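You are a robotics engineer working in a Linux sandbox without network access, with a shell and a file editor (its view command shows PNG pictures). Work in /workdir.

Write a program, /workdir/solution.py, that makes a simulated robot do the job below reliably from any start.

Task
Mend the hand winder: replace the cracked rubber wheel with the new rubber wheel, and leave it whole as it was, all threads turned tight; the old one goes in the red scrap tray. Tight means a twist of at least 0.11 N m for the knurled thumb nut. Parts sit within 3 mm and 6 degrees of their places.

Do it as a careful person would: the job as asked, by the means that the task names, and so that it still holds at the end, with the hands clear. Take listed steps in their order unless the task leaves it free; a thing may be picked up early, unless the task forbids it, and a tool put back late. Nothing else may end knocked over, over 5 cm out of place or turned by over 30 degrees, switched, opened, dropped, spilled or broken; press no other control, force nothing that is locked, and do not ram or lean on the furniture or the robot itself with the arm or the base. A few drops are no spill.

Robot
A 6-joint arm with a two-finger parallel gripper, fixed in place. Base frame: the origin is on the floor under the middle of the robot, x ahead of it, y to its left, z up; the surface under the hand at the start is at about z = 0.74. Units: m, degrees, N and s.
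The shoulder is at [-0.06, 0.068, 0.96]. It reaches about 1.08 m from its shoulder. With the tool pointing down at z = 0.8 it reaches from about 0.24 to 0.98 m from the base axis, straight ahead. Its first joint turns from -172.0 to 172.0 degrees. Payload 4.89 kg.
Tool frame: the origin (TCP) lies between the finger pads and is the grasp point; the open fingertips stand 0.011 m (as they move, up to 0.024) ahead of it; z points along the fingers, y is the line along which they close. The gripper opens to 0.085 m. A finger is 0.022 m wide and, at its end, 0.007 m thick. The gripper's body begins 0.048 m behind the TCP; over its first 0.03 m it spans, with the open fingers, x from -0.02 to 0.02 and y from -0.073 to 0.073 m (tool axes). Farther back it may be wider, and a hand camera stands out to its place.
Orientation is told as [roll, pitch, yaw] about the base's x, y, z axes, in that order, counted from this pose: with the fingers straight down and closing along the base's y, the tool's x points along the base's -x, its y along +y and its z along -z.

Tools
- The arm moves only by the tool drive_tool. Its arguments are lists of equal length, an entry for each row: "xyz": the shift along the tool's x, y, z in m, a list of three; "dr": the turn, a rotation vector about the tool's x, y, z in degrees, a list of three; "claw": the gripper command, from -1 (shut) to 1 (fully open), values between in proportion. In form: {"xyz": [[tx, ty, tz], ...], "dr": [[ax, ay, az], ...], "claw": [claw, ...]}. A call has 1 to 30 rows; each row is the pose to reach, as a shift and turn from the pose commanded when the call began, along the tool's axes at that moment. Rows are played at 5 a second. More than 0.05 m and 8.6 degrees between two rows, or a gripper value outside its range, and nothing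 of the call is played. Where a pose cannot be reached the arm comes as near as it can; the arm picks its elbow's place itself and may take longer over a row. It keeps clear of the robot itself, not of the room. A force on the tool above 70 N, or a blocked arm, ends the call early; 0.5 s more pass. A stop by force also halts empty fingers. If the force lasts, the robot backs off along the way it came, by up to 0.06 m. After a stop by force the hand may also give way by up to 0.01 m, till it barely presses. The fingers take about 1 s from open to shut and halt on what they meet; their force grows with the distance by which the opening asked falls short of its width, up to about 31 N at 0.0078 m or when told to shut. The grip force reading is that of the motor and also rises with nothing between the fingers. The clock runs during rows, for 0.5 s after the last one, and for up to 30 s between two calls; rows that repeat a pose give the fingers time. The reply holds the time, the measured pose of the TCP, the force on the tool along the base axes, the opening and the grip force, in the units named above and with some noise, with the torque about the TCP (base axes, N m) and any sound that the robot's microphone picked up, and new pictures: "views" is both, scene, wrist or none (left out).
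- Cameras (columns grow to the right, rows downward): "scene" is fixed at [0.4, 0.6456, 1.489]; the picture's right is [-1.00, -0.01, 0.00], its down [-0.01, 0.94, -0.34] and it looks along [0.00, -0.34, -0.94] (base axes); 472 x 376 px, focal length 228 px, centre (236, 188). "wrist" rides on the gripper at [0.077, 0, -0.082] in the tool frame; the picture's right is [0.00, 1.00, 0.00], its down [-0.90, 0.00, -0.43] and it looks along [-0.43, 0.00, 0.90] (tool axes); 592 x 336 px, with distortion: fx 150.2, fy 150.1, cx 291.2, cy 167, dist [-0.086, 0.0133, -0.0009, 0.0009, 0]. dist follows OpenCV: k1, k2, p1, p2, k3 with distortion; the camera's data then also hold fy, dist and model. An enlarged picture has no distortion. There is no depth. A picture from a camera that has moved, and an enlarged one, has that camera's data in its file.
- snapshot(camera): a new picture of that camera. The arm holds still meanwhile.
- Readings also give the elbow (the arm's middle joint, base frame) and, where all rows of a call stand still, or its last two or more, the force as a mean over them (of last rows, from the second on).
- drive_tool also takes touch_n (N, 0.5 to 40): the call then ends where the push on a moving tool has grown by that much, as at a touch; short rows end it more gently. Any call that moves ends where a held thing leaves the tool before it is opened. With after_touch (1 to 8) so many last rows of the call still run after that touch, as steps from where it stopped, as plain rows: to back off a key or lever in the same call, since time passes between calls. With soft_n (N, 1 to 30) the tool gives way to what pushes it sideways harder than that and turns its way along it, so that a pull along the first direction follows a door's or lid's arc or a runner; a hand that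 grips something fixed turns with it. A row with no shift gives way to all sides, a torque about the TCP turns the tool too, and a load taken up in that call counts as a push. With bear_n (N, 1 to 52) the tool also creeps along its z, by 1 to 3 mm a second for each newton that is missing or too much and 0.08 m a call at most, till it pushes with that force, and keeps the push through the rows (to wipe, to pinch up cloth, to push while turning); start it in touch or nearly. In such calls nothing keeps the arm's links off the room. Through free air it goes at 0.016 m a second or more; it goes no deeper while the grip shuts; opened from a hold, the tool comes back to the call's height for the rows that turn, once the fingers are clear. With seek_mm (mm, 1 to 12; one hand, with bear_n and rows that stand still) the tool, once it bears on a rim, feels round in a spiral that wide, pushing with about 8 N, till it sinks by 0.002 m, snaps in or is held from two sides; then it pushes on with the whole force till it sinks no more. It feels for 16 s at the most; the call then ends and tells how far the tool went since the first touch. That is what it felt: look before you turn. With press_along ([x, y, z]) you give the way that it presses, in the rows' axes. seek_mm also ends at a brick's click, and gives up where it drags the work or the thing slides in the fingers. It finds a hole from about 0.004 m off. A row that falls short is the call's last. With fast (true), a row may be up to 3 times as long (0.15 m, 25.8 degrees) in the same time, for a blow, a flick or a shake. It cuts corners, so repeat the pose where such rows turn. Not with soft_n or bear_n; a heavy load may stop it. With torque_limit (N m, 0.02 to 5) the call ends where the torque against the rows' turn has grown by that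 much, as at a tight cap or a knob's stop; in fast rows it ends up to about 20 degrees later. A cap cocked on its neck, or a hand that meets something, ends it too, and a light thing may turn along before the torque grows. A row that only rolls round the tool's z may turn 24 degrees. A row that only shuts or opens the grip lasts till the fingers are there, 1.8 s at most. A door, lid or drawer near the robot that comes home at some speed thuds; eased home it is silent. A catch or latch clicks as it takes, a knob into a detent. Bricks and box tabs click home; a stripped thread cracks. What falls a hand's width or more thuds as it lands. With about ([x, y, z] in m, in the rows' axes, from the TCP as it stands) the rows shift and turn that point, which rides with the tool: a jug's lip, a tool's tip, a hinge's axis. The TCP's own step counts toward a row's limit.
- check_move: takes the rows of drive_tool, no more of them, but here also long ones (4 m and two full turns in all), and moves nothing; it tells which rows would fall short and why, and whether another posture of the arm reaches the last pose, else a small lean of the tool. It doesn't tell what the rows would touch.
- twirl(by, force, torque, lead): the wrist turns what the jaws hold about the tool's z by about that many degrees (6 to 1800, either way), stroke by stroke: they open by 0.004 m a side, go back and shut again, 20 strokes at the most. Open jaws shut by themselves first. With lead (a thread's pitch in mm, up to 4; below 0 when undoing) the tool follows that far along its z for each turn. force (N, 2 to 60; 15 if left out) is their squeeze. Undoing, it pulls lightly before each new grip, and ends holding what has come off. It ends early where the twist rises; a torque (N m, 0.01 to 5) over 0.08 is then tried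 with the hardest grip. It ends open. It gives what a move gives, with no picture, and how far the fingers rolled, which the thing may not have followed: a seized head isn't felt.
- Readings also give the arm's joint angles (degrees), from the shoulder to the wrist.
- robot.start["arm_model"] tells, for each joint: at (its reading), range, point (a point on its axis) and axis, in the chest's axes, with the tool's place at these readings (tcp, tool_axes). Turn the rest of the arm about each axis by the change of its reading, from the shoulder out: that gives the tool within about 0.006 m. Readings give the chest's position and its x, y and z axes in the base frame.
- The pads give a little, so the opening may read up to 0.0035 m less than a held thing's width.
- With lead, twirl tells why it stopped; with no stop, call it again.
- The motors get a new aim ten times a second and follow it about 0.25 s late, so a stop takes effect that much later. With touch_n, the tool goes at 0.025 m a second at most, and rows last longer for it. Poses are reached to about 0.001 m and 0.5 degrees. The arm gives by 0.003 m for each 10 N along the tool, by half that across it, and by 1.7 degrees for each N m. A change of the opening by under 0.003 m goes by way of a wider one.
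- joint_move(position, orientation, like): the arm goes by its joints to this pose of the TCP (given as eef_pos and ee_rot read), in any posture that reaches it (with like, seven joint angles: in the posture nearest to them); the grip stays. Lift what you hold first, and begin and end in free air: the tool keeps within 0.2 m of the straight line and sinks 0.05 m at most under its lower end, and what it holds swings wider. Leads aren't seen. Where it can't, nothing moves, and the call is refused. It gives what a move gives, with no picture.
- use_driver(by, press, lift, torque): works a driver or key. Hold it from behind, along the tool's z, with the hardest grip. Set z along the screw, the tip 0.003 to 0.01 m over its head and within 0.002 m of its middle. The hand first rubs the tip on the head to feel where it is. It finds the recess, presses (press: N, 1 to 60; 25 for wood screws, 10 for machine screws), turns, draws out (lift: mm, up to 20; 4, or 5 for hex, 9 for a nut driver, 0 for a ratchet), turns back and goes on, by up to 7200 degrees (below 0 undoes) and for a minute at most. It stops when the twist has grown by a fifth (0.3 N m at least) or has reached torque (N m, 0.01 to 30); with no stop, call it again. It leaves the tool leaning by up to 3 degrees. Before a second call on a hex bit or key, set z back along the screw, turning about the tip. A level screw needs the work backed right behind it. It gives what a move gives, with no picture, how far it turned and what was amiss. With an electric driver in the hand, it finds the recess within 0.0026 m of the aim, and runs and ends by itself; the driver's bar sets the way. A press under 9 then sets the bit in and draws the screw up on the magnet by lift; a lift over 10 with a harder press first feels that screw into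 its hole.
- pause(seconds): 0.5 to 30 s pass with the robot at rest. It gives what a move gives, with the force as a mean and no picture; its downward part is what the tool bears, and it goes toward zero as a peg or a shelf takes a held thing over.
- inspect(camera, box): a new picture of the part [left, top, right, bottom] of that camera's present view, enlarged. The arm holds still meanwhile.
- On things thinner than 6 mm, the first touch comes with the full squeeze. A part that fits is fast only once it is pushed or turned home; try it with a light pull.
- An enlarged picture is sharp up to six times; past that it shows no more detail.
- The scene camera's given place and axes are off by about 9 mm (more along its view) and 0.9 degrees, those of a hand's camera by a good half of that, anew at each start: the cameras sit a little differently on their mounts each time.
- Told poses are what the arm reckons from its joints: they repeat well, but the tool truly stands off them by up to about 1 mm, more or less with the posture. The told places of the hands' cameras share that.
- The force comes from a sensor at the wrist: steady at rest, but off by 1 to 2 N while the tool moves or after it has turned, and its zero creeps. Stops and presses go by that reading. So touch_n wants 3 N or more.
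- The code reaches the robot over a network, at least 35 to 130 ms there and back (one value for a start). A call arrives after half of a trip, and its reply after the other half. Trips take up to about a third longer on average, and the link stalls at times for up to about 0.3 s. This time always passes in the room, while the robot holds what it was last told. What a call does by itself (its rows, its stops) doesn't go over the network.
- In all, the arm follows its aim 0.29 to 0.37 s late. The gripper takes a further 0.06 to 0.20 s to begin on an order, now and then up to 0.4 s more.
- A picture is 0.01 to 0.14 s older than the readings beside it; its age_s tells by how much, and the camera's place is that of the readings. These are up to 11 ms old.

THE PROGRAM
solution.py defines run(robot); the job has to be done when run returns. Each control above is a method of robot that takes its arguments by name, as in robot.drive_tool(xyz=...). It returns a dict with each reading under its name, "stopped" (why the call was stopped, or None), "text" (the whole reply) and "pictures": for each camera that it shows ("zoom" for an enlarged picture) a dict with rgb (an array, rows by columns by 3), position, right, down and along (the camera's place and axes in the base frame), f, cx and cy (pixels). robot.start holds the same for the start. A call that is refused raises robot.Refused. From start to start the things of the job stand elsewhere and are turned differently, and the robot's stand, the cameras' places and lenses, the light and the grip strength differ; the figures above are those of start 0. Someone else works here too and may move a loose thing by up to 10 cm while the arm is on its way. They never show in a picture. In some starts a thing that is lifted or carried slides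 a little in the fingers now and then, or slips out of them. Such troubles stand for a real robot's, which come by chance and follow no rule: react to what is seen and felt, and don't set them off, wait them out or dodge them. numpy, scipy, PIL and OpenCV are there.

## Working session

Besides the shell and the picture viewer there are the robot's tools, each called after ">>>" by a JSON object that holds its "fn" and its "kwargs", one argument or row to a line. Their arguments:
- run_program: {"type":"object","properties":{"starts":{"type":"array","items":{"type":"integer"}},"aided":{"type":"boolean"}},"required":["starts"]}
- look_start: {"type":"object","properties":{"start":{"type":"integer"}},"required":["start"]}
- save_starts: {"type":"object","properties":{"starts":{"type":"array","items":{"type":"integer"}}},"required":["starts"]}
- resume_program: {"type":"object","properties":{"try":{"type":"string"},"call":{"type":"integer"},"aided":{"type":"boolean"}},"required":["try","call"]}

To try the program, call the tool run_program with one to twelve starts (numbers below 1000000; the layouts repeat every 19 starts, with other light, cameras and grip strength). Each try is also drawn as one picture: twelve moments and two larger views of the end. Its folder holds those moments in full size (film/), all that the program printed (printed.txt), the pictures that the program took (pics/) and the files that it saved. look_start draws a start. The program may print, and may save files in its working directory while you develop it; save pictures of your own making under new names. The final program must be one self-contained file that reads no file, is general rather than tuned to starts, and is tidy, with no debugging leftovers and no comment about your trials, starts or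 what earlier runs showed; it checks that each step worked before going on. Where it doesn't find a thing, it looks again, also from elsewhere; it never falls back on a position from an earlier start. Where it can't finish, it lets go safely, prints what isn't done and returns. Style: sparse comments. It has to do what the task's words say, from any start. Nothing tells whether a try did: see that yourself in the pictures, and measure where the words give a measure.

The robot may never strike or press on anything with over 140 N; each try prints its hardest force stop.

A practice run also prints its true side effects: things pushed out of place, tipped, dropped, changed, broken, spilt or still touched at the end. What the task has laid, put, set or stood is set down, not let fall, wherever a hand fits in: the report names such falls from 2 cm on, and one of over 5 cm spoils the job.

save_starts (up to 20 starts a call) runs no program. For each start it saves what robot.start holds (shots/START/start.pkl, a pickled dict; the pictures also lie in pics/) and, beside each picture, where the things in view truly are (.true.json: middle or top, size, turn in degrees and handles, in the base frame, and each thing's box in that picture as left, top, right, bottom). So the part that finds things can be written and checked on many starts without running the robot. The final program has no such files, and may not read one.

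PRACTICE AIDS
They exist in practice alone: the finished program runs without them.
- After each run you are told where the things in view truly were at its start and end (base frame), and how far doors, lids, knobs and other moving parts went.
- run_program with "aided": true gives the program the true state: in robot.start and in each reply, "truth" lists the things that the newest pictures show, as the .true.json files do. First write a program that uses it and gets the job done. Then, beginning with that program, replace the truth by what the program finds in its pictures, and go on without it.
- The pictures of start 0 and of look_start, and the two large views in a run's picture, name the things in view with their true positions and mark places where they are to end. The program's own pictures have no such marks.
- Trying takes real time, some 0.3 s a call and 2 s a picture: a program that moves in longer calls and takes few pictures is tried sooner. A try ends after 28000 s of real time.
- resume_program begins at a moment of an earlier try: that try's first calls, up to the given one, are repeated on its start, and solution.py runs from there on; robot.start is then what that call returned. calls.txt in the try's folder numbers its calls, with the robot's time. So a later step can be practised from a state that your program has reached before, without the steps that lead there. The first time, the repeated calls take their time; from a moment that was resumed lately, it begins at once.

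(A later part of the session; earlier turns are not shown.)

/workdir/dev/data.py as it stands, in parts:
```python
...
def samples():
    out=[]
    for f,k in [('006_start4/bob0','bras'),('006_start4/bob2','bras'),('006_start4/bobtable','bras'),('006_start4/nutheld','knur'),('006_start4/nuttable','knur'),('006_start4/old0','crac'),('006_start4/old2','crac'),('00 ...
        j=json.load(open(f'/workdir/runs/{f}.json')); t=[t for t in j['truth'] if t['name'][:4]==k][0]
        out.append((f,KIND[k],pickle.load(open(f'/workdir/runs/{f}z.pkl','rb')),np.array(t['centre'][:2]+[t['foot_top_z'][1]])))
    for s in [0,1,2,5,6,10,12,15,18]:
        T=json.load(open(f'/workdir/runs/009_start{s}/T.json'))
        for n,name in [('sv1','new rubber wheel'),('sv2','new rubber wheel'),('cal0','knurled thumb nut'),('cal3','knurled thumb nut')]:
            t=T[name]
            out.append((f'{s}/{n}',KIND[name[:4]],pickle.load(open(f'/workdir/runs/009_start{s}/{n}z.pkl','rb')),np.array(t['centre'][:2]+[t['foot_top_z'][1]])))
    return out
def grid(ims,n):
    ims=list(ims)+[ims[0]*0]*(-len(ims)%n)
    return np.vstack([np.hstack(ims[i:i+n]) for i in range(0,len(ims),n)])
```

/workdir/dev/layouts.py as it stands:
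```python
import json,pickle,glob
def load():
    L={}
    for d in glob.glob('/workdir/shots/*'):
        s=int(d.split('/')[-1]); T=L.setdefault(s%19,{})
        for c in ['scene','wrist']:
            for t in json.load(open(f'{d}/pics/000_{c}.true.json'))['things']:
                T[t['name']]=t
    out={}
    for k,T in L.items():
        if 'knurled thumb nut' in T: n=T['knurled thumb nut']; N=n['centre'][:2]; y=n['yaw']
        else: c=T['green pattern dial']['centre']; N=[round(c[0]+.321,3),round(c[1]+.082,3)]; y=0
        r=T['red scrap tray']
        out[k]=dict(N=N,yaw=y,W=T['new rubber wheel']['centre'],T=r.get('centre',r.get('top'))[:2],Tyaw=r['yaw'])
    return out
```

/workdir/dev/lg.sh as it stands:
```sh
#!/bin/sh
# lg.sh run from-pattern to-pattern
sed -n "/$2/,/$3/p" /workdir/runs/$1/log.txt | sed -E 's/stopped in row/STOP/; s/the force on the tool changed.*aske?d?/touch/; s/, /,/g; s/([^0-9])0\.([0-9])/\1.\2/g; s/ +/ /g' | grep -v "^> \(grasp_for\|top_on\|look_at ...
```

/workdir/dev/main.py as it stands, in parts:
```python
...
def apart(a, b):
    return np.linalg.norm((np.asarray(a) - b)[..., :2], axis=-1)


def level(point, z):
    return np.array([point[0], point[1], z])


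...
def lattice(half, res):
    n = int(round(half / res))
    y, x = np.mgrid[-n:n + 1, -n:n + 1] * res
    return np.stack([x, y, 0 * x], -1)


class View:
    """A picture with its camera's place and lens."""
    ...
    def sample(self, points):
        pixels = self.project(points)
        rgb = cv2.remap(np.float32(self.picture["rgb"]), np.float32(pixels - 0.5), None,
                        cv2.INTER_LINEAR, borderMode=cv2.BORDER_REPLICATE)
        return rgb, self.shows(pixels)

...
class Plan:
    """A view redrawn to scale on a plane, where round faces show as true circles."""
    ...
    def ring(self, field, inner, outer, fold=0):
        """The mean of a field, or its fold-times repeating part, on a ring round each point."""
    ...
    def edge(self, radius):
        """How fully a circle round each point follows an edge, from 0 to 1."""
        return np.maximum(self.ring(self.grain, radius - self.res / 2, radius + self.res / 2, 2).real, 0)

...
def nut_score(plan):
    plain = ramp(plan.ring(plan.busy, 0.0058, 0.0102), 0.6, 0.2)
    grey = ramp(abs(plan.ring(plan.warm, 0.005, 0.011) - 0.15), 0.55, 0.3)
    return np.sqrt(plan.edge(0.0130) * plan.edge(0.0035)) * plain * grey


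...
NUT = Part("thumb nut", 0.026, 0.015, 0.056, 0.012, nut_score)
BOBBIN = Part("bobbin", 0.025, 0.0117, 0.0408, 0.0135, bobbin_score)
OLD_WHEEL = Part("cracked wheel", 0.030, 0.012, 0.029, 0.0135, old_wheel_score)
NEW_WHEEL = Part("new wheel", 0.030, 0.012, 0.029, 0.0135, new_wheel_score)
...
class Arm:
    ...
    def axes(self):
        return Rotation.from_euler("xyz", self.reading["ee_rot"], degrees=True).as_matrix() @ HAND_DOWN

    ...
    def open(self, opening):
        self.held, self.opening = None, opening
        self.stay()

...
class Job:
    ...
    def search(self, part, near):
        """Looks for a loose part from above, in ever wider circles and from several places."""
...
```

>>> {"fn": "run_program", "kwargs": {
  "starts": [69,60,76,77,78,81,83,85,87,93],
  "aided": true
}}

```text
start 69: the program ran to its end; ended at 311 s after 211 calls; force stops 0; side effects: none; picture: runs/014_start69/film.png
truly, at the start (base frame, m): new rubber wheel middle [0.629, 0.114, 0.746], turned 91.0 degrees; knurled thumb nut middle [0.767, -0.184, 0.788], turned -90.0 degrees; red scrap tray top [0.654, -0.198, 0.744], turned -170.0 degrees; green pattern dial middle [0.685, 0.138, 0.896], turned to -60.0 degrees (shut -60.0, open 60.0); red scrap tray middle [0.654, -0.198, 0.752], turned 10.0 degrees; blue spares tray middle [0.632, -0.018, 0.748], turned -90.0 degrees; winder crank middle [0.767, -0.116, 0.764], turned to 0.0 degrees (shut 0.0, open 360.0); winder reel middle [0.781, -0.249, 0.779], turned 90.0 degrees
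truly, at the end (base frame, m): new rubber wheel middle [0.629, 0.114, 0.746], turned 91.0 degrees; brass bobbin middle [0.646, -0.303, 0.746], turned -90.0 degrees; knurled thumb nut middle [0.696, -0.282, 0.747], turned -1.0 degrees; cracked rubber wheel middle [0.69, -0.193, 0.759], turned -80.0 degrees; red scrap tray top [0.654, -0.198, 0.744], turned -170.0 degrees; winder crank middle [0.767, -0.116, 0.764], turned to 0.0 degrees (shut 0.0, open 360.0); winder reel middle [0.781, -0.249, 0.779], turned 90.0 degrees; red scrap tray middle [0.654, -0.198, 0.752], turned 10.0 degrees; green pattern dial middle [0.685, 0.138, 0.896], turned to -60.0 degrees (shut -60.0, open 60.0); blue spares tray middle [0.632, -0.018, 0.748], turned -90.0 degrees; winder leaflet middle [0.946, -0.163, 0.873], turned -87.0 degrees
truly, parts that move: green pattern dial turns from -60 (shut) to 60 (open) degrees: -60 at the start, -60 to -60 on the way, -60 at the end; winder crank turns from 0 (shut) to 360 (open) degrees: 0 at the start, 0 to 0 on the way, 0 at the end; cream lifter lever turns from 0 (shut) to 55 (open) degrees: 0 at the start, 0 to 0 on the way, 0 at the end
Trying again: the thumb nut left the fingers.
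Trying again: the bobbin left the fingers.
Trying again: the cracked wheel left the fingers.
Stopped: the cracked wheel was not found. Not done: put the cracked wheel in the scrap tray, fit the new wheel, refit the bobbin, turn the thumb nut tight.

start 60: the program ran to its end; ended at 750 s after 401 calls; force stops 0; side effects: none; picture: runs/014_start60/film.png
truly, at the start (base frame, m): new rubber wheel middle [0.38, 0.353, 0.746], turned -57.0 degrees; brass bobbin middle [0.584, 0.667, 0.775], turned 0.0 degrees; knurled thumb nut middle [0.584, 0.667, 0.788], turned 0.0 degrees; red scrap tray top [0.714, 0.532, 0.744], turned 180.0 degrees; green pattern dial middle [0.263, 0.585, 0.896], turned to -60.0 degrees (shut -60.0, open 60.0); cream lifter lever middle [0.138, 0.626, 0.893], turned to 0.0 degrees (shut 0.0, open 55.0); blue spares tray middle [0.419, 0.532, 0.748], turned 0.0 degrees; winder crank middle [0.516, 0.667, 0.764], turned to 0.0 degrees (shut 0.0, open 360.0)
truly, at the end (base frame, m): new rubber wheel middle [0.584, 0.667, 0.763], turned -175.0 degrees; brass bobbin middle [0.584, 0.666, 0.775], turned 34.0 degrees; knurled thumb nut middle [0.584, 0.667, 0.789], turned 104.0 degrees; cracked rubber wheel middle [0.716, 0.535, 0.75], turned 58.0 degrees; red scrap tray top [0.714, 0.532, 0.744], turned 180.0 degrees; winder reel middle [0.65, 0.681, 0.779], turned 180.0 degrees; winder crank middle [0.516, 0.667, 0.764], turned to -0.0 degrees (shut 0.0, open 360.0); winder leaflet middle [0.61, 0.855, 0.873], turned 6.0 degrees; green pattern dial middle [0.263, 0.585, 0.896], turned to -60.0 degrees (shut -60.0, open 60.0); blue spares tray middle [0.419, 0.532, 0.748], turned 0.0 degrees; red scrap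 tray middle [0.714, 0.532, 0.752], turned 0.0 degrees
truly, parts that move: green pattern dial turns from -60 (shut) to 60 (open) degrees: -60 at the start, -60 to -60 on the way, -60 at the end; cream lifter lever turns from 0 (shut) to 55 (open) degrees: 0 at the start, 0 to 0 on the way, 0 at the end; winder crank turns from 0 (shut) to 360 (open) degrees: 0 at the start, 0 to 0 on the way, -0 at the end; spare machine foot holder slides from 0 (shut) to 9 (open) mm: 0 at the start, 0 to 0 on the way, 0 at the end
Trying again: the thumb nut left the fingers.
Trying again: the thumb nut left the fingers.
Trying again: the bobbin left the fingers.
Trying again: the new wheel left the fingers.
Trying again: the new wheel left the fingers.
Trying again: the new wheel left the fingers.
Trying again: the new wheel left the fingers.
Trying again: the new wheel left the fingers.
Trying again: the new wheel left the fingers.
The winder is mended.

start 76: the program ran to its end; ended at 433 s after 292 calls; force stops 0; side effects: none; picture: runs/014_start76/film.png
truly, at the start (base frame, m): new rubber wheel middle [0.387, 0.558, 0.746], turned -47.0 degrees; knurled thumb nut middle [0.534, 0.617, 0.788], turned 0.0 degrees; cracked rubber wheel middle [0.534, 0.617, 0.763], turned 0.0 degrees; red scrap tray top [0.503, 0.5, 0.744], turned -82.0 degrees; red scrap tray middle [0.503, 0.5, 0.752], turned 98.0 degrees; green pattern dial middle [0.213, 0.535, 0.896], turned to -60.0 degrees (shut -60.0, open 60.0); blue spares tray middle [0.369, 0.482, 0.748], turned 0.0 degrees; winder crank middle [0.466, 0.617, 0.764], turned to 0.0 degrees (shut 0.0, open 360.0); winder reel middle [0.6, 0.631, 0.779], turned 180.0 degrees
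truly, at the end (base frame, m): brass bobbin middle [0.534, 0.617, 0.775], turned -31.0 degrees; knurled thumb nut middle [0.574, 0.559, 0.753], turned 1.0 degrees; cracked rubber wheel middle [0.504, 0.503, 0.75], turned 0.0 degrees; red scrap tray top [0.503, 0.5, 0.744], turned -82.0 degrees; green pattern dial middle [0.213, 0.535, 0.896], turned to -60.0 degrees (shut -60.0, open 60.0); winder crank middle [0.466, 0.617, 0.764], turned to 0.0 degrees (shut 0.0, open 360.0); red scrap tray middle [0.503, 0.5, 0.752], turned 98.0 degrees; winder reel middle [0.6, 0.631, 0.779], turned 180.0 degrees; blue spares tray middle [0.369, 0.482, 0.748], turned 0.0 degrees; winder leaflet middle [0.526, 0.797, 0.873], turned -8.0 degrees
truly, parts that move: green pattern dial turns from -60 (shut) to 60 (open) degrees: -60 at the start, -60 to -60 on the way, -60 at the end; winder crank turns from 0 (shut) to 360 (open) degrees: 0 at the start, 0 to 0 on the way, 0 at the end; cream lifter lever turns from 0 (shut) to 55 (open) degrees: 0 at the start, 0 to 0 on the way, 0 at the end
Trying again: the bobbin left the fingers.
Trying again: the bobbin left the fingers.
Trying again: the bobbin left the fingers.
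Trying again: the thumb nut left the fingers.
Trying again: the thumb nut left the fingers.
Stopped: the thumb nut was not found. Not done: turn the thumb nut tight.

start 77: the program ran to its end; ended at 332 s after 220 calls; force stops 0; side effects: none; picture: runs/014_start77/film.png
truly, at the start (base frame, m): knurled thumb nut middle [0.717, -0.334, 0.788], turned -90.0 degrees; red scrap tray top [0.602, -0.361, 0.744], turned -26.0 degrees
truly, at the end (base frame, m): new rubber wheel middle [0.538, -0.257, 0.746], turned 124.0 degrees; brass bobbin middle [0.556, -0.452, 0.746], turned -91.0 degrees; knurled thumb nut middle [0.622, -0.265, 0.747], turned 3.0 degrees; cracked rubber wheel middle [0.676, -0.341, 0.766], turned -90.0 degrees; red scrap tray top [0.602, -0.361, 0.744], turned -26.0 degrees; winder crank middle [0.717, -0.266, 0.764], turned to -0.0 degrees (shut 0.0, open 360.0); green pattern dial middle [0.635, -0.012, 0.896], turned to -60.0 degrees (shut -60.0, open 60.0); winder reel middle [0.731, -0.399, 0.779], turned 90.0 degrees; red scrap tray middle [0.602, -0.361, 0.752], turned 154.0 degrees; blue spares tray middle [0.582, -0.168, 0.748], turned -90.0 degrees; winder leaflet middle [0.912, -0.291, 0.873], turned -86.0 degrees; cream lifter lever middle [0.676, 0.113, 0.893], turned to 0.0 degrees (shut 0.0, open 55.0)
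truly, parts that move: green pattern dial turns from -60 (shut) to 60 (open) degrees: -60 at the start, -60 to -60 on the way, -60 at the end; winder crank turns from 0 (shut) to 360 (open) degrees: 0 at the start, 0 to 0 on the way, -0 at the end; cream lifter lever turns from 0 (shut) to 55 (open) degrees: 0 at the start, 0 to 0 on the way, 0 at the end
Trying again: the thumb nut left the fingers.
Trying again: the bobbin left the fingers.
Trying again: the cracked wheel left the fingers.
Trying again: the cracked wheel left the fingers.
Stopped: the cracked wheel was not found. Not done: put the cracked wheel in the scrap tray, fit the new wheel, refit the bobbin, turn the thumb nut tight.

start 78: the program ran to its end; ended at 1727 s after 2288 calls; force stops 0; side effects: none; picture: runs/014_start78/film.png
truly, at the start (base frame, m): new rubber wheel middle [0.487, 0.534, 0.746], turned -27.0 degrees; brass bobbin middle [0.534, 0.617, 0.775], turned 0.0 degrees; knurled thumb nut middle [0.534, 0.617, 0.788], turned 0.0 degrees; cracked rubber wheel middle [0.534, 0.617, 0.763], turned 0.0 degrees; red scrap tray top [0.664, 0.482, 0.744], turned 180.0 degrees; green pattern dial middle [0.213, 0.535, 0.896], turned to -60.0 degrees (shut -60.0, open 60.0); blue spares tray middle [0.369, 0.482, 0.748], turned 0.0 degrees; winder crank middle [0.466, 0.617, 0.764], turned to 0.0 degrees (shut 0.0, open 360.0); cream lifter lever middle [0.088, 0.576, 0.893], turned to 0.0 degrees (shut 0.0, open 55.0); red scrap tray middle [0.664, 0.482, 0.752], turned 0.0 degrees; winder reel middle [0.6, 0.631, 0.779], turned 180.0 degrees
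truly, at the end (base frame, m): new rubber wheel middle [0.487, 0.534, 0.746], turned -27.0 degrees; brass bobbin middle [0.515, 0.473, 0.746], turned 0.0 degrees; knurled thumb nut middle [0.554, 0.521, 0.747], turned 96.0 degrees; cracked rubber wheel middle [0.594, 0.526, 0.755], turned 8.0 degrees; red scrap tray top [0.664, 0.48, 0.744], turned -179.0 degrees; green pattern dial middle [0.213, 0.535, 0.896], turned to -60.0 degrees (shut -60.0, open 60.0); blue spares tray middle [0.369, 0.482, 0.748], turned 0.0 degrees; winder crank middle [0.466, 0.617, 0.764], turned to 0.0 degrees (shut 0.0, open 360.0); cream lifter lever middle [0.088, 0.576, 0.893], turned to 0.0 degrees (shut 0.0, open 55.0); winder reel middle [0.6, 0.631, 0.779], turned 180.0 degrees; red scrap tray middle [0.664, 0.48, 0.752], turned 1.0 degrees; winder leaflet middle [0.515, 0.805, 0.873], turned -3.0 degrees
truly, parts that move: green pattern dial turns from -60 (shut) to 60 (open) degrees: -60 at the start, -60 to -60 on the way, -60 at the end; winder crank turns from 0 (shut) to 360 (open) degrees: 0 at the start, 0 to 0 on the way, 0 at the end; cream lifter lever turns from 0 (shut) to 55 (open) degrees: 0 at the start, 0 to 0 on the way, 0 at the end
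Trying again: the thumb nut left the fingers.
Trying again: the cracked wheel left the fingers.
Trying again: the cracked wheel was not where it had been seen.
Trying again: the cracked wheel was not where it had been seen.
Trying again: the cracked wheel was not where it had been seen.
Trying again: the cracked wheel was not where it had been seen.
Trying again: the cracked wheel was not where it had been seen.
Trying again: the cracked wheel was not where it had been seen.
Trying again: the cracked wheel was not where it had been seen.
Trying again: the cracked wheel was not where it had been seen.
Trying again: the cracked wheel was not where it had been seen.
Stopped: it failed too often. Not done: put the cracked wheel in the scrap tray, fit the new wheel, refit the bobbin, turn the thumb nut tight.

start 81: the program ran to its end; ended at 730 s after 431 calls; force stops 0; side effects: bw worn was dropped, not set down; picture: runs/014_start81/film.png
truly, at the start (base frame, m): new rubber wheel middle [0.292, 0.522, 0.75], turned 115.0 degrees; knurled thumb nut middle [0.484, 0.617, 0.788], turned 0.0 degrees; red scrap tray top [0.465, 0.48, 0.744], turned -126.0 degrees; green pattern dial middle [0.163, 0.535, 0.896], turned to -60.0 degrees (shut -60.0, open 60.0); cream lifter lever middle [0.038, 0.576, 0.893], turned to 0.0 degrees (shut 0.0, open 55.0); blue spares tray middle [0.267, 0.509, 0.748], turned 8.0 degrees
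truly, at the end (base frame, m): new rubber wheel middle [0.484, 0.617, 0.763], turned 45.0 degrees; brass bobbin middle [0.484, 0.617, 0.775], turned 4.0 degrees; knurled thumb nut middle [0.484, 0.617, 0.789], turned -103.0 degrees; cracked rubber wheel middle [0.466, 0.481, 0.75], turned 165.0 degrees; red scrap tray top [0.465, 0.479, 0.744], turned -126.0 degrees; winder reel middle [0.55, 0.631, 0.779], turned -180.0 degrees; winder leaflet middle [0.441, 0.788, 0.873], turned -7.0 degrees; winder crank middle [0.416, 0.617, 0.764], turned to -0.0 degrees (shut 0.0, open 360.0); red scrap tray middle [0.465, 0.479, 0.752], turned 54.0 degrees; green pattern dial middle [0.163, 0.535, 0.896], turned to -60.0 degrees (shut -60.0, open 60.0); blue spares tray middle [0.268, 0.51, 0.748], turned 8.0 degrees
truly, parts that move: green pattern dial turns from -60 (shut) to 60 (open) degrees: -60 at the start, -60 to -60 on the way, -60 at the end; cream lifter lever turns from 0 (shut) to 55 (open) degrees: 0 at the start, 0 to 0 on the way, 0 at the end; winder crank turns from 0 (shut) to 360 (open) degrees: 0 at the start, 0 to 0 on the way, -0 at the end; spare machine foot holder slides from 0 (shut) to 9 (open) mm: 0 at the start, 0 to 0 on the way, 0 at the end
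Trying again: the bobbin left the fingers.
Trying again: the cracked wheel left the fingers.
Trying again: the cracked wheel left the fingers.
Trying again: the new wheel left the fingers.
Trying again: the new wheel left the fingers.
Trying again: the new wheel left the fingers.
Trying again: the new wheel left the fingers.
Trying again: the new wheel left the fingers.
The winder is mended.

start 83: the program ran to its end; ended at 1262 s after 1288 calls; force stops 0; side effects: bw worn was dropped, not set down; picture: runs/014_start83/film.png
truly, at the start (base frame, m): new rubber wheel middle [0.531, 0.499, 0.746], turned 31.0 degrees; knurled thumb nut middle [0.534, 0.667, 0.788], turned 0.0 degrees; red scrap tray top [0.664, 0.532, 0.744], turned 180.0 degrees; red trip lever middle [-0.006, 0.683, 0.872], slid to 0.0 (shut 0.0, open 0.036); green pattern dial middle [0.213, 0.585, 0.896], turned to -60.0 degrees (shut -60.0, open 60.0)
truly, at the end (base frame, m): brass bobbin middle [0.534, 0.666, 0.775], turned 50.0 degrees; knurled thumb nut middle [0.556, 0.599, 0.747], turned 32.0 degrees; cracked rubber wheel middle [0.637, 0.552, 0.75], turned 104.0 degrees; red scrap tray top [0.664, 0.532, 0.744], turned 180.0 degrees; winder reel middle [0.6, 0.681, 0.779], turned 180.0 degrees; winder crank middle [0.466, 0.667, 0.764], turned to -0.0 degrees (shut 0.0, open 360.0); winder leaflet middle [0.563, 0.847, 0.873], turned 3.0 degrees; red scrap tray middle [0.664, 0.532, 0.752], turned 0.0 degrees; green pattern dial middle [0.213, 0.585, 0.896], turned to -60.0 degrees (shut -60.0, open 60.0); blue spares tray middle [0.369, 0.532, 0.748], turned 0.0 degrees
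truly, parts that move: red trip lever slides from 0 (shut) to 36 (open) mm: 0 at the start, 0 to 0 on the way, 0 at the end; green pattern dial turns from -60 (shut) to 60 (open) degrees: -60 at the start, -60 to -60 on the way, -60 at the end; winder crank turns from 0 (shut) to 360 (open) degrees: 0 at the start, 0 to 0 on the way, -0 at the end; cream lifter lever turns from 0 (shut) to 55 (open) degrees: 0 at the start, 0 to 0 on the way, 0 at the end
Trying again: the thumb nut left the fingers.
Trying again: the bobbin left the fingers.
Trying again: the cracked wheel left the fingers.
Trying again: the new wheel left the fingers.
Trying again: the new wheel left the fingers.
Trying again: the new wheel left the fingers.
Trying again: the thumb nut left the fingers.
Trying again: the thumb nut was not where it had been seen.
Trying again: the thumb nut was not where it had been seen.
Trying again: the thumb nut was not where it had been seen.
Trying again: the thumb nut was not where it had been seen.
Trying again: the thumb nut was not where it had been seen.
Trying again: the thumb nut was not where it had been seen.
Trying again: the thumb nut was not where it had been seen.
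Trying again: the thumb nut was not where it had been seen.
Trying again: the thumb nut was not where it had been seen.
Stopped: it failed too often. Not done: turn the thumb nut tight.

start 85: the program ran to its end; ended at 729 s after 401 calls; force stops 0; side effects: none; picture: runs/014_start85/film.png
truly, at the start (base frame, m): new rubber wheel middle [0.496, 0.521, 0.746], turned 162.0 degrees; brass bobbin middle [0.484, 0.717, 0.775], turned 0.0 degrees; knurled thumb nut middle [0.484, 0.717, 0.788], turned 0.0 degrees; cracked rubber wheel middle [0.484, 0.717, 0.763], turned 0.0 degrees; red scrap tray top [0.614, 0.582, 0.744], turned 180.0 degrees
truly, at the end (base frame, m): new rubber wheel middle [0.484, 0.717, 0.763], turned -140.0 degrees; brass bobbin middle [0.484, 0.717, 0.775], turned 90.0 degrees; knurled thumb nut middle [0.484, 0.717, 0.789], turned -58.0 degrees; cracked rubber wheel middle [0.618, 0.582, 0.75], turned 22.0 degrees; red scrap tray top [0.615, 0.581, 0.744], turned 180.0 degrees; winder reel middle [0.55, 0.731, 0.779], turned 180.0 degrees; winder leaflet middle [0.426, 0.883, 0.873], turned -5.0 degrees; winder crank middle [0.416, 0.717, 0.764], turned to 0.0 degrees (shut 0.0, open 360.0); green pattern dial middle [0.163, 0.635, 0.896], turned to -60.0 degrees (shut -60.0, open 60.0); red scrap tray middle [0.615, 0.581, 0.752], turned 0.0 degrees; blue spares tray middle [0.319, 0.582, 0.748], turned 0.0 degrees
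truly, parts that move: green pattern dial turns from -60 (shut) to 60 (open) degrees: -60 at the start, -60 to -60 on the way, -60 at the end; winder crank turns from 0 (shut) to 360 (open) degrees: 0 at the start, 0 to 0 on the way, 0 at the end; cream lifter lever turns from 0 (shut) to 55 (open) degrees: 0 at the start, 0 to 0 on the way, 0 at the end
Trying again: the cracked wheel left the fingers.
Trying again: the bobbin left the fingers.
Trying again: the thumb nut left the fingers.
Trying again: the thumb nut left the fingers.
Trying again: the thumb nut left the fingers.
Trying again: the thumb nut left the fingers.
The winder is mended.

start 87: the program ran to its end; ended at 571 s after 352 calls; force stops 0; side effects: none; picture: runs/014_start87/film.png
truly, at the start (base frame, m): new rubber wheel middle [0.435, 0.43, 0.746], turned -95.0 degrees; brass bobbin middle [0.484, 0.617, 0.775], turned 0.0 degrees; knurled thumb nut middle [0.484, 0.617, 0.788], turned 0.0 degrees; cracked rubber wheel middle [0.484, 0.617, 0.763], turned 0.0 degrees; red scrap tray top [0.614, 0.482, 0.744], turned 180.0 degrees; red scrap tray middle [0.614, 0.482, 0.752], turned 0.0 degrees
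truly, at the end (base frame, m): brass bobbin middle [0.484, 0.617, 0.775], turned 86.0 degrees; knurled thumb nut middle [0.489, 0.506, 0.753], turned 21.0 degrees; cracked rubber wheel middle [0.617, 0.479, 0.75], turned 57.0 degrees; red scrap tray top [0.614, 0.482, 0.744], turned 180.0 degrees; green pattern dial middle [0.163, 0.535, 0.896], turned to -60.0 degrees (shut -60.0, open 60.0); winder crank middle [0.416, 0.617, 0.764], turned to 0.0 degrees (shut 0.0, open 360.0); winder reel middle [0.55, 0.631, 0.779], turned 180.0 degrees; winder leaflet middle [0.483, 0.778, 0.873], turned 0.0 degrees; blue spares tray middle [0.319, 0.482, 0.748], turned 0.0 degrees; red scrap tray middle [0.614, 0.482, 0.752], turned 0.0 degrees
truly, parts that move: green pattern dial turns from -60 (shut) to 60 (open) degrees: -60 at the start, -60 to -60 on the way, -60 at the end; winder crank turns from 0 (shut) to 360 (open) degrees: 0 at the start, 0 to 0 on the way, 0 at the end; cream lifter lever turns from 0 (shut) to 55 (open) degrees: 0 at the start, 0 to 0 on the way, 0 at the end
Trying again: the thumb nut left the fingers.
Trying again: the bobbin left the fingers.
Trying again: the bobbin left the fingers.
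Trying again: the bobbin left the fingers.
Trying again: the bobbin left the fingers.
Trying again: the bobbin is not seen on its seat.
Trying again: the bobbin is not seen on its seat.
Trying again: the bobbin is not seen on its seat.
Trying again: the bobbin is not seen on its seat.
Trying again: the thumb nut left the fingers.
Stopped: the thumb nut was not found. Not done: turn the thumb nut tight.

start 93: the program ran to its end; ended at 1045 s after 936 calls; force stops 0; side effects: none; picture: runs/014_start93/film.png
truly, at the start (base frame, m): new rubber wheel middle [0.31, 0.678, 0.746], turned 86.0 degrees; brass bobbin middle [0.334, 0.617, 0.775], turned 0.0 degrees; knurled thumb nut middle [0.334, 0.617, 0.788], turned 0.0 degrees; cracked rubber wheel middle [0.334, 0.617, 0.763], turned 0.0 degrees; red scrap tray top [0.464, 0.482, 0.744], turned 180.0 degrees; red scrap tray middle [0.464, 0.482, 0.752], turned 0.0 degrees; winder reel middle [0.4, 0.631, 0.779], turned 180.0 degrees; blue spares tray middle [0.169, 0.482, 0.748], turned 0.0 degrees
truly, at the end (base frame, m): new rubber wheel middle [0.334, 0.617, 0.763], turned 0.0 degrees; brass bobbin middle [0.334, 0.617, 0.775], turned 5.0 degrees; knurled thumb nut middle [0.338, 0.535, 0.747], turned -100.0 degrees; cracked rubber wheel middle [0.446, 0.498, 0.75], turned -59.0 degrees; red scrap tray top [0.464, 0.482, 0.744], turned 180.0 degrees; winder reel middle [0.4, 0.631, 0.779], turned 180.0 degrees; winder crank middle [0.266, 0.617, 0.764], turned to -0.0 degrees (shut 0.0, open 360.0); red scrap tray middle [0.464, 0.482, 0.752], turned 0.0 degrees; green pattern dial middle [0.013, 0.535, 0.896], turned to -60.0 degrees (shut -60.0, open 60.0); blue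 spares tray middle [0.169, 0.482, 0.748], turned 0.0 degrees; winder leaflet middle [0.338, 0.824, 0.873], turned 1.0 degrees
truly, parts that move: winder crank turns from 0 (shut) to 360 (open) degrees: 0 at the start, 0 to 0 on the way, -0 at the end; green pattern dial turns from -60 (shut) to 60 (open) degrees: -60 at the start, -60 to -60 on the way, -60 at the end; cream lifter lever turns from 0 (shut) to 55 (open) degrees: 0 at the start, 0 to 0 on the way, 0 at the end
Trying again: the cracked wheel left the fingers.
Trying again: the bobbin left the fingers.
Trying again: the thumb nut left the fingers.
Trying again: the thumb nut left the fingers.
Trying again: the thumb nut left the fingers.
Trying again: the thumb nut was not where it had been seen.
Trying again: the thumb nut was not where it had been seen.
Trying again: the thumb nut was not where it had been seen.
Trying again: the thumb nut was not where it had been seen.
Trying again: the thumb nut was not where it had been seen.
Trying again: the thumb nut was not where it had been seen.
Trying again: the thumb nut was not where it had been seen.
Stopped: it failed too often. Not done: turn the thumb nut tight.
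```

```bash
cd /workdir && cat > dev/drops.py <<'E'
import sys,re,glob,numpy as np
sys.path.insert(0,'/workdir/dev')
from layouts import load
LL=load()
for d in sorted(glob.glob(f'/workdir/runs/{sys.argv[1]}_start*'),key=lambda d:int(d.split('start')[1])):
    L=open(d+'/log.txt').read().split('\n'); s=int(d.split('start')[1]); v=LL[s%19]
    c,sn=np.cos(np.radians(v['yaw'])),np.sin(np.radians(v['yaw']))
    def uv(p):
        e=np.array(p[:2])-v['N']; return ','.join('%.0f'%(x*1e3) for x in (c*e[0]+sn*e[1],-sn*e[0]+c*e[1],p[2]-.74))
    out=[]
    for i,l in enumerate(L):
        if l.startswith('DROP') or 'left the tool' in l:
            name=l[5:] if l[0]=='D' else re.search(r"Retry\('the (.*) left",L[i+1]+L[i+2]+L[i+3]+L[i+4])[1]
            key={'thu':'knur','bob':'bras','cra':'crac','new':'new '}[name[:3]]
            m=re.search(r'#(\d+).*?(\[.*?\])',L[i+(l[0]=='D')]); t=None
            for k in L[i+1:]:
                q=re.match(r'\s+truth (.*?) (\[.*\]) tilt (\S+)',k)
                if q and q[1][:4]==key: t=q
                if k.startswith(('= grasp_for','> withdraw','> attempt')): break
            out.append(f"{'' if l[0]=='D' else '*'}{name[:3]}#{m[1]} {uv(eval(m[2]))}>{uv(eval(t[2]))+' T'+t[3] if t else '?'}")
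    print(s,' | '.join(out))
E
python dev/drops.py 014
```

```text
60 thu#111 -0,-0,112>0,0,91 T0 | *thu#111 -0,-0,112>0,0,91 T0 | bob#142 -65,-100,112>-18,-79,6 T0 | *bob#142 -65,-100,112>-18,-79,6 T0 | new#173 -203,-316,112>-205,-315,6 T0 | *new#173 -203,-316,112>-205,-315,6 T0 | new#190 -141,-217,112>-170,-236,6 T180 | *new#190 -141,-217,112>-170,-236,6 T180 | new#204 -171,-235,58>-170,-236,6 T180 | *new#204 -171,-235,58>-170,-236,6 T180 | new#221 -42,-59,112>-78,-119,6 T0 | *new#221 -42,-59,112>-78,-119,6 T0 | new#237 -13,-21,113>-46,-73,6 T0 | *new#237 -13,-21,113>-46,-73,6 T0 | new#251 -47,-73,112>-47,-73,6 T0 | *new#251 -47,-73,112>-47,-73,6 T0
69 thu#106 116,-88,112>98,-71,7 T0 | *thu#106 116,-88,112>98,-71,7 T0 | bob#122 124,-128,112>119,-121,6 T0 | *bob#122 124,-128,112>119,-121,6 T0 | cra#139 8,-66,112>9,-77,19 T90 | *cra#139 8,-66,112>9,-77,19 T90
76 bob#118 0,1,76>-1,-1,90 T1 | *bob#118 0,1,76>-1,-1,90 T1 | bob#131 120,-127,78>120,-128,6 T0 | *bob#131 120,-127,78>120,-128,6 T0 | bob#181 0,0,79>0,0,35 T0 | *bob#181 0,0,79>0,0,35 T0 | thu#192 67,-96,111>55,-64,7 T180 | *thu#192 67,-96,111>55,-64,7 T180 | thu#216 -1,0,111>40,-58,13 T90 | *thu#216 -1,0,111>40,-58,13 T90
77 thu#107 -69,-95,50>-69,-95,7 T0 | *thu#107 -69,-95,50>-69,-95,7 T0 | bob#124 119,-160,113>118,-161,6 T0 | *bob#124 119,-160,113>118,-161,6 T0 | cra#140 -1,-0,112>0,1,93 T1 | *cra#140 -1,-0,112>0,1,93 T1 | cra#150 24,-112,112>7,-41,26 T40 | *cra#150 24,-112,112>7,-41,26 T40
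78 thu#108 19,-96,45>20,-96,7 T0 | *thu#108 19,-96,45>20,-96,7 T0 | cra#139 100,-99,112>60,-91,15 T51 | *cra#139 100,-99,112>60,-91,15 T51
81 bob#125 -112,-96,30>-112,-96,6 T0 | *bob#125 -112,-96,30>-112,-96,6 T0 | cra#142 -8,-68,111>28,-81,6 T180 | *cra#142 -8,-68,111>28,-81,6 T180 | cra#166 -18,-136,111>-18,-136,10 T180 | *cra#166 -18,-136,111>-18,-136,10 T180 | new#209 -64,-60,112>-102,-113,14 T138 | *new#209 -64,-60,112>-102,-113,14 T138 | new#223 -103,-113,58>-103,-113,14 T138 | *new#223 -103,-113,58>-103,-113,14 T138 | new#238 -103,-113,112>-131,-56,6 T0 | *new#238 -103,-113,112>-131,-56,6 T0 | new#252 -131,-56,112>? | *new#252 -131,-56,112>? | new#266 -130,-57,90>-130,-61,6 T0 | *new#266 -130,-57,90>-130,-61,6 T0
83 *thu#112 0,-1,112>0,0,93 T0 | bob#142 -59,-97,113>-34,-82,6 T180 | *bob#142 -59,-97,113>-34,-82,6 T180 | cra#160 134,-134,113>103,-115,10 T180 | *cra#160 134,-134,113>103,-115,10 T180 | new#182 -2,-168,69>-3,-169,6 T0 | *new#182 -2,-168,69>-3,-169,6 T0 | new#198 -3,-168,112>-4,-168,6 T0 | *new#198 -3,-168,112>-4,-168,6 T0 | new#228 -41,-145,112>-41,-145,6 T0 | *new#228 -41,-145,112>-41,-145,6 T0 | thu#274 0,-96,112>22,-68,7 T180 | *thu#274 0,-96,112>22,-68,7 T180
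85 cra#141 76,-87,111>49,-82,6 T0 | *cra#141 76,-87,111>49,-82,6 T0 | bob#194 -60,-100,113>-60,-100,6 T0 | *bob#194 -60,-100,113>-60,-100,6 T0 | thu#223 1,-96,101>1,-93,7 T0 | *thu#223 1,-96,101>1,-93,7 T0 | thu#240 -0,-0,112>2,-39,19 T0 | *thu#240 -0,-0,112>2,-39,19 T0 | thu#256 1,-40,112>1,-40,19 T0 | *thu#256 1,-40,112>1,-40,19 T0 | thu#272 -1,0,112>1,-34,19 T0 | *thu#272 -1,0,112>1,-34,19 T0
87 thu#106 -0,0,111>0,0,91 T0 | *thu#106 -0,0,111>0,0,91 T0 | bob#133 0,0,85>0,-1,90 T0 | *bob#133 0,0,85>0,-1,90 T0 | bob#142 0,0,79>0,-1,90 T0 | *bob#142 0,0,79>0,-1,90 T0 | bob#153 -5,-23,111>-10,-59,6 T180 | *bob#153 -5,-23,111>-10,-59,6 T180 | bob#201 -10,-58,111>-1,-58,6 T180 | *bob#201 -10,-58,111>-1,-58,6 T180 | thu#283 -1,-96,112>5,-111,13 T90 | *thu#283 -1,-96,112>5,-111,13 T90
93 cra#141 131,-136,111>112,-119,10 T0 | *cra#141 131,-136,111>112,-119,10 T0 | bob#180 1,-0,112>-29,-94,6 T0 | *bob#180 1,-0,112>-29,-94,6 T0 | thu#218 1,-97,59>0,-97,7 T0 | *thu#218 1,-97,59>0,-97,7 T0 | thu#234 -0,0,112>2,-83,7 T180 | *thu#234 -0,0,112>2,-83,7 T180 | thu#258 2,-84,112>4,-82,7 T180 | *thu#258 2,-84,112>4,-82,7 T180
```

```bash
cd /workdir && cat > dev/vw.py <<'E'
import sys,pickle,cv2,numpy as np,glob
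sys.path.insert(0,'/workdir/dev')
from main import *
from data import grid
KEY={NUT:'knur',BOBBIN:'bras',OLD_WHEEL:'crac',NEW_WHEEL:'new '}
BYNAME={p.name:p for p in KEY}
def views(run):
    return pickle.load(open(f'/workdir/runs/{run}/views.pkl','rb'))
def view(r):
    p=dict(r['picture']); p['rgb']=cv2.imdecode(p['rgb'],-1)
    return View(p,r['tool'],r['error'])
def truth(r,part):
    for t in r['picture'].get('truth') or []:
        if t['name'][:4]==KEY[part] and 'centre' in t: return t
def crop(r,c,half=.028,size=200,label=''):
    v=view(r); ray=np.array(c)-v.origin; ray/=np.linalg.norm(ray)
    x=np.cross(v.axes[:,1],ray); x/=np.linalg.norm(x); a=np.array([x,np.cross(ray,x),ray]).T
    im=np.uint8(np.clip(v.sample(lattice(half,2*half/size)@a.T+c)[0]*1.25,0,255))[:size,:size,::-1].copy()
    cv2.putText(im,label,(2,12),0,.42,(0,255,255),1)
    return im
E
python - <<'E'
import sys; sys.path.insert(0,'/workdir/dev')
from vw import *
ims=[]
for s,part,lo in ((87,BOBBIN,153),(87,BOBBIN,216),(60,BOBBIN,142),(60,NEW_WHEEL,190),(60,NEW_WHEEL,173),(76,NUT,192),(93,NUT,234),(85,NUT,223),(76,NUT,216),(87,NUT,283),(69,OLD_WHEEL,139),(77,OLD_WHEEL,150),(78,OLD_WHEEL,139),(81,NEW_WHEEL,209),(81,OLD_WHEEL,142)):
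    V=views(f'014_start{s}'); ks=[k for k in V if k>lo and V[k]['what']==part.name and truth(V[k],part)]
    near=[k for k in ks[1:] if V[k]['tcp'][2]<.9]
    for k in (ks[0],(near or ks[len(ks)//2:])[0]):
        t=truth(V[k],part); ims.append(crop(V[k],np.array(t['centre']),label=f"{s}#{k} T{t['tilt']}"))
cv2.imwrite('/workdir/v/a.png',grid(ims,6))
E
```

```text
(no output)
```

View /workdir/v/a.png

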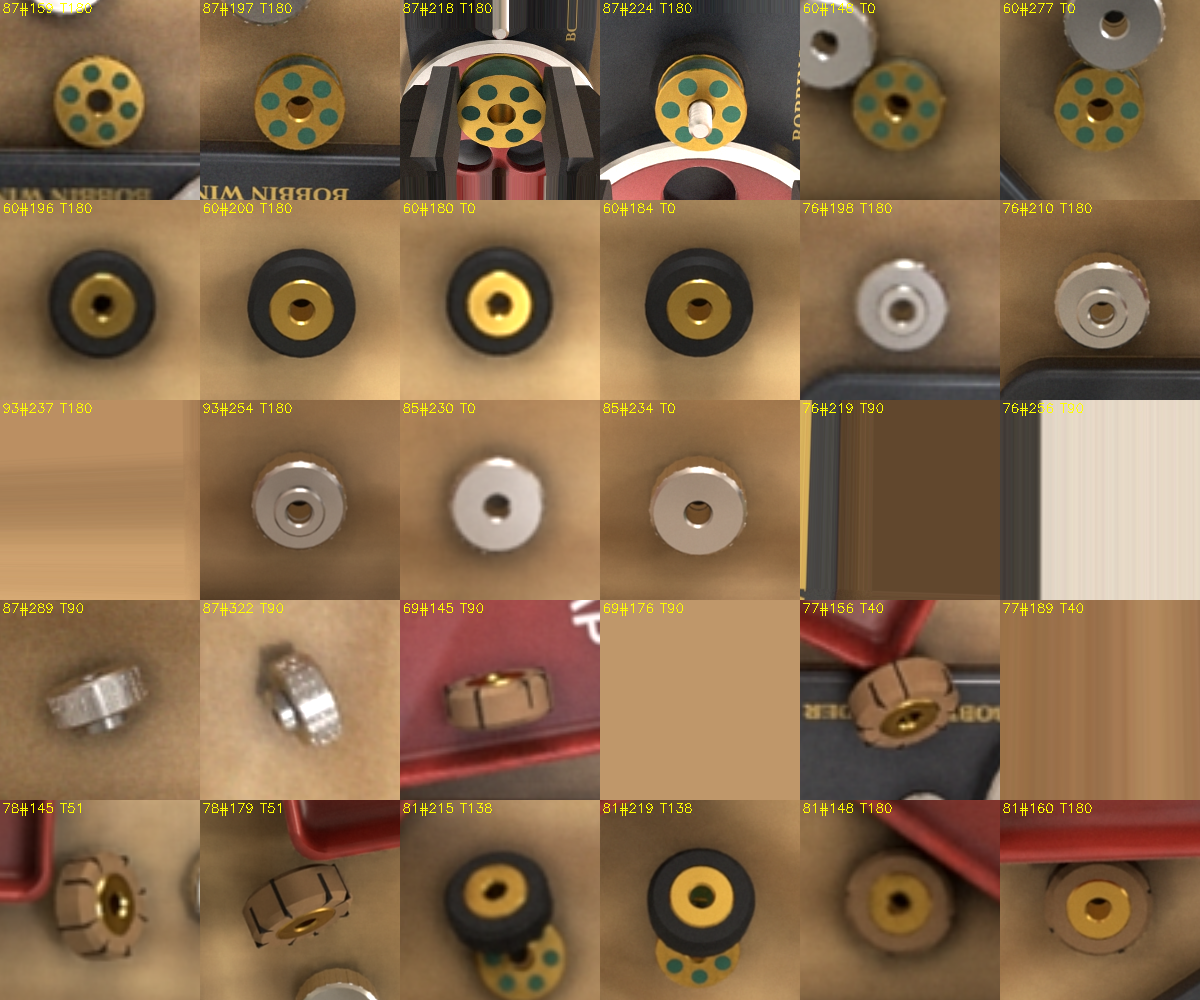

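```bash
cd /workdir && sh dev/lg.sh 014_start87 "view218" "#262" 170 | grep -v "^> hover\|turning\|fit_tray" | head -40; sh dev/lg.sh 014_start83 "#108" "#121" 150 | grep -v "^> hover\|turning\|fit_tray"
```

```text
= detect(view218,bobbin,[.4838,.6167,.8373],.026) -> (.9039,[.4832,.6167,.8373])
= detect(view218,bobbin,[.4838,.6167,.8373],.026) -> (.7546,[.4828,.6167,.8371])
= detect(view218,bobbin,[.4838,.6167,.8373],.026) -> (.6926,[.4831,.6168,.8374])
= offset_in_hand(bobbin) -> ([-.0006,.0,-.0],True)
 #219 t418 n10 [.4843,.617,.8191] [-.1,.0,-179.7] F [-.3,.4,.2] Tz .0 w .0248 {'touch_n': 4} 
 truth brass bobbin [.485,.617,.8] tilt 180 yaw 86.0
 #220 t426 n3 [.4833,.6171,.7939] [.2,.8,-179.8] F [.7,.5,1.0] Tz .01 w .0248 {'bear_n': 8,'seek_mm': 4} STOP 3: it sank and bears again,or is held from two sides; 
 truth new rubber wheel [.484,.617,.763] tilt 1 yaw -152.0
 truth brass bobbin [.484,.617,.775] tilt 179 yaw 86.0
 #221 t427 n2 [.4833,.6171,.7939] [.2,.8,-179.8] F [-.3,.2,.1] Tz .0 w .0344 
 truth new rubber wheel [.484,.617,.763] tilt 0 yaw -152.0
 truth brass bobbin [.484,.617,.775] tilt 180 yaw 86.0
 #222 t429 n6 [.4829,.6168,.8516] [.1,.0,-179.8] F [-.1,.6,-.1] Tz -.02 w .0344 
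 #223 t430 n2 [.4839,.6169,.8514] [.2,.0,-179.8] F [-.4,.6,.0] Tz -.01 w .0344 
= detect(view224,bobbin,[.4841,.617,.7802],.022,.00025) -> (.9158,[.483,.6168,.7802])
= top_on_spindle(bobbin) -> .04303
 #225 t432 n2 [.4839,.6169,.8515] [.2,.0,-179.8] F [-.3,.3,.1] Tz -.01 w .0116 
 #226 t436 n14 [.4839,.617,.8238] [.2,.0,-179.8] F [.6,-.5,.0] Tz .02 w .0116 {'touch_n': 8} 
 #227 t439 n13 [.4839,.6172,.8044] [.2,.0,-179.8] F [.0,.4,.8] Tz -.01 w .0116 {'touch_n': 8} STOP 13: touch 
 #228 t441 n5 [.4842,.6175,.8518] [.1,.0,-179.8] F [.0,.6,-.2] Tz -.03 w .0116 
= detect(view229,bobbin,[.4841,.617,.7802],.022,.00025) -> (.9208,[.4831,.617,.7802])
= top_on_spindle(bobbin) -> .04274
 #230 t442 n2 [.4842,.6175,.8516] [.2,.0,-179.8] F [-.2,.3,-.2] Tz -.02 w .0116 
 #231 t446 n14 [.4841,.6176,.8236] [.2,.0,-179.8] F [-.4,-.2,.1] Tz .02 w .0116 {'touch_n': 15} 
 #232 t449 n13 [.4841,.617,.8042] [.1,.0,-179.8] F [-1.3,-1.8,10.0] Tz .0 w .0116 {'touch_n': 15} 
 #233 t451 n6 [.4838,.6171,.8493] [-.4,.0,-179.8] F [.4,.3,.0] Tz -.03 w .0116 
= detect(view234,bobbin,[.4841,.617,.7802],.022,.00025) -> (.9166,[.4832,.6171,.7802])
= top_on_spindle(bobbin) -> .04268
! mount(bobbin) Retry('the bobbin is not seen on its seat')
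> recover(bobbin)
 #235 t453 n2 [.4838,.6171,.8492] [-.4,-.1,-179.8] F [.2,.1,-.2] Tz -.03 w .0356 
= detect(view236,bobbin,[.4841,.617,.7802],.022,.00025) -> (.917,[.4832,.6171,.7802])
= top_on_spindle(bobbin) -> .04268
> mount(bobbin)
= detect(view237,bobbin,[.4841,.617,.7802],.022,.00025) -> (.9157,[.4831,.6171,.7802])
= top_on_spindle(bobbin) -> .04273
 #238 t455 n2 [.4838,.6171,.8492] [-.4,-.1,-179.8] F [.3,.3,-.4] Tz -.02 w .0116 
 #239 t458 n14 [.4842,.6171,.8218] [.1,.0,-179.8] F [.2,-.1,.4] Tz .02 w .0116 {'touch_n': 8} 
 #240 t461 n13 [.4842,.6173,.8046] [.1,.0,-179.8] F [-.1,.5,.8] Tz .0 w .0116 {'touch_n': 8} STOP 13: touch 
 #241 t463 n5 [.484,.6174,.8508] [.1,.0,-179.8] F [-.2,.3,-.2] Tz -.03 w .0116 
 #108 t191 n2 [.5347,.667,.8139] [-.1,.0,3.1] F [-.8,-.6,.7] Tz .03 w .0259 
 #109 t192 n1 [.5347,.667,.8139] [-.1,.0,3.1] F [-.8,-.6,.6] Tz .03 w .0259 
 #110 t195 n11 [.5346,.6671,.8195] [-.1,.0,176.5] F [3.1,1.2,.5] Tz -.13 w .0259 {'torque_limit': .8} 
 truth knurled thumb nut [.534,.667,.8] tilt 0 yaw 95.0
 #111 t197 n3 [.5345,.667,.8269] [-.1,.0,176.4] F [3.1,2.0,1.2] Tz -.13 w .0259 
 truth knurled thumb nut [.534,.667,.807] tilt 0 yaw 95.0
 #112 t198 n4 [.5343,.6663,.8524] [-.1,.0,176.4] F [3.1,1.8,1.1] Tz -.13 w .0173 STOP 4: the held thing left the tool; the commanded pose is 
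 truth knurled thumb nut [.534,.667,.795] tilt 0 yaw 97.0
! park(thumb nut) Retry('the thumb nut left the fingers')
> recover(thumb nut)
 #113 t200 n2 [.5343,.6663,.8523] [-.1,.0,176.4] F [3.2,2.1,1.3] Tz -.13 w .036 
 #114 t201 n2 [.5344,.6672,.852] [-.1,.0,179.9] F [3.1,2.3,1.2] Tz -.14 w .036 
= detect(view115,thumb nut,[.5346,.6669,.7963],.022,.00025) -> (.8818,[.5312,.6668,.7963])
= detect(view115,thumb nut,[.5346,.6669,.8013],.022,.00025) -> (.9108,[.5341,.6668,.8013])
= top_on_spindle(thumb nut) -> .0618
> park(thumb nut)
> take_off(thumb nut)
 #116 t202 n2 [.5345,.6672,.852] [-.1,.0,179.9] F [3.6,1.8,1.3] Tz -.13 w .036 
 #117 t204 n3 [.5348,.6412,.8527] [-.2,.0,179.9] F [3.1,2.4,.8] Tz -.12 w .036 
 #118 t206 n11 [.5347,.6411,.8525] [-.2,-.1,3.0] F [.4,.4,-.6] Tz -.01 w .036 
 #119 t208 n3 [.5345,.6676,.852] [-.2,-.1,3.1] F [1.1,.9,-.6] Tz -.02 w .036 
= detect(view120,thumb nut,[.5346,.6669,.7963],.022,.00025) -> (.9353,[.538,.6674,.7963])
= detect(view120,thumb nut,[.5346,.6669,.8013],.022,.00025) -> (.9586,[.5351,.6672,.8013])
= top_on_spindle(thumb nut) -> .0619
 #121 t210 n9 [.5345,.6669,.8147] [-.2,-.1,2.6] F [.1,-.9,.2] Tz .0 w .036 {'touch_n': 6} 
```

```bash
cd /workdir && cp dev/main.py dev/main_014.py && python - <<'E'
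import sys; sys.path.insert(0,'/workdir/dev')
from vw import *
# nut upright vs flipped: edge at the boss radius, plain ring
for s in (76,93,83,85,60,81):
    V=views(f'014_start{s}')
    rows={}
    for k,r in V.items():
        t=truth(r,NUT)
        if r['what']!=NUT.name or not t or apart(r['near'],t['centre'])>(r['half'] or (.03,))[0]*.8: continue
        top=level(t['centre'],t['foot_top_z'][1]); far=r['tcp'][2]>1
        key=(t['tilt']>150,far,r['held'])
        if len(rows.get(key,[]))>5 or 10<t['tilt']<150: continue
        p=Plan(view(r),top,.03,.0006 if far else .0004); sc=nut_score(p); i=np.unravel_index(sc.argmax(),sc.shape)
        e=p.edge(.0065); near=apart(p.points,p.points[i])<.004
        rows.setdefault(key,[]).append((sc.max(),p.ring(p.busy,.0058,.0102)[i],e[near].max()))
    for key,v in sorted(rows.items()): print(s,'flip,far,held',np.int8(key),np.round(np.min(v,0),2),np.round(np.max(v,0),2))
E
grep -h "offset_in_hand(.*->" runs/014*/log.txt | sed 's/= offset_in_hand//' | tr '\n' ' '
```

```text
76 flip,far,held [0 0 0] [0.7  0.01 0.18] [0.91 0.09 0.37]
76 flip,far,held [1 0 0] [0.6  0.26 0.52] [0.6  0.26 0.52]
76 flip,far,held [1 1 0] [0.62 0.29 0.49] [0.62 0.29 0.49]
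93 flip,far,held [0 0 0] [0.69 0.01 0.17] [0.94 0.15 0.34]
93 flip,far,held [0 1 0] [0.89 0.02 0.21] [0.89 0.02 0.21]
93 flip,far,held [1 0 0] [0.48 0.28 0.57] [0.56 0.29 0.6 ]
93 flip,far,held [1 1 0] [0.69 0.25 0.44] [0.74 0.29 0.54]
83 flip,far,held [0 0 0] [0.66 0.01 0.18] [0.95 0.08 0.32]
83 flip,far,held [1 0 0] [0.38 0.32 0.69] [0.46 0.35 0.71]
83 flip,far,held [1 1 0] [0.32 0.24 0.49] [0.85 0.33 0.65]
85 flip,far,held [0 0 0] [0.61 0.01 0.19] [0.9  0.04 0.34]
85 flip,far,held [0 0 1] [0.72 0.11 0.28] [0.72 0.11 0.28]
85 flip,far,held [0 1 0] [0.89 0.03 0.22] [0.93 0.05 0.3 ]
60 flip,far,held [0 0 0] [0.69 0.02 0.19] [0.94 0.14 0.33]
60 flip,far,held [0 0 1] [0.74 0.13 0.27] [0.74 0.13 0.27]
60 flip,far,held [0 1 0] [0.88 0.04 0.24] [0.88 0.04 0.24]
81 flip,far,held [0 0 0] [0.67 0.01 0.19] [0.95 0.08 0.39]
81 flip,far,held [0 0 1] [0.73 0.09 0.25] [0.73 0.09 0.25]
(new wheel) -> ([0.0002, 0.0001, -0.0], True) (bobbin) -> ([0.0005, 0.0001, 0.0], True) (thumb nut) -> ([-0.0009, 0.0002, 0.0], True) (new wheel) -> ([0.0005, 0.0002, 0.0], True) (bobbin) -> ([-0.0002, 0.0002, -0.0], True) (new wheel) -> ([0.0004, -0.0001, -0.0], True) (bobbin) -> ([-0.0001, -0.0001, -0.0], True) (thumb nut) -> ([0.0002, 0.0, 0.0], True) (new wheel) -> ([-0.0034, 0.0002, 0.0], True) (new wheel) -> ([0.0001, 0.0002, -0.0], True) (bobbin) -> ([0.0001, 0.0002, 0.0], True) (new wheel) -> ([-0.0008, -0.0002, 0.0], True) (bobbin) -> ([-0.0005, -0.0002, 0.0], True) (thumb nut) -> ([-0.0005, -0.0001, -0.0], True) (new wheel) -> ([-0.0003, -0.0, -0.0], True) (bobbin) -> ([-0.0006, 0.0, -0.0], True) (new wheel) -> ([-0.0004, -0.0, -0.0], True) (bobbin) -> ([-0.0003, -0.0, -0.0], True) 
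```

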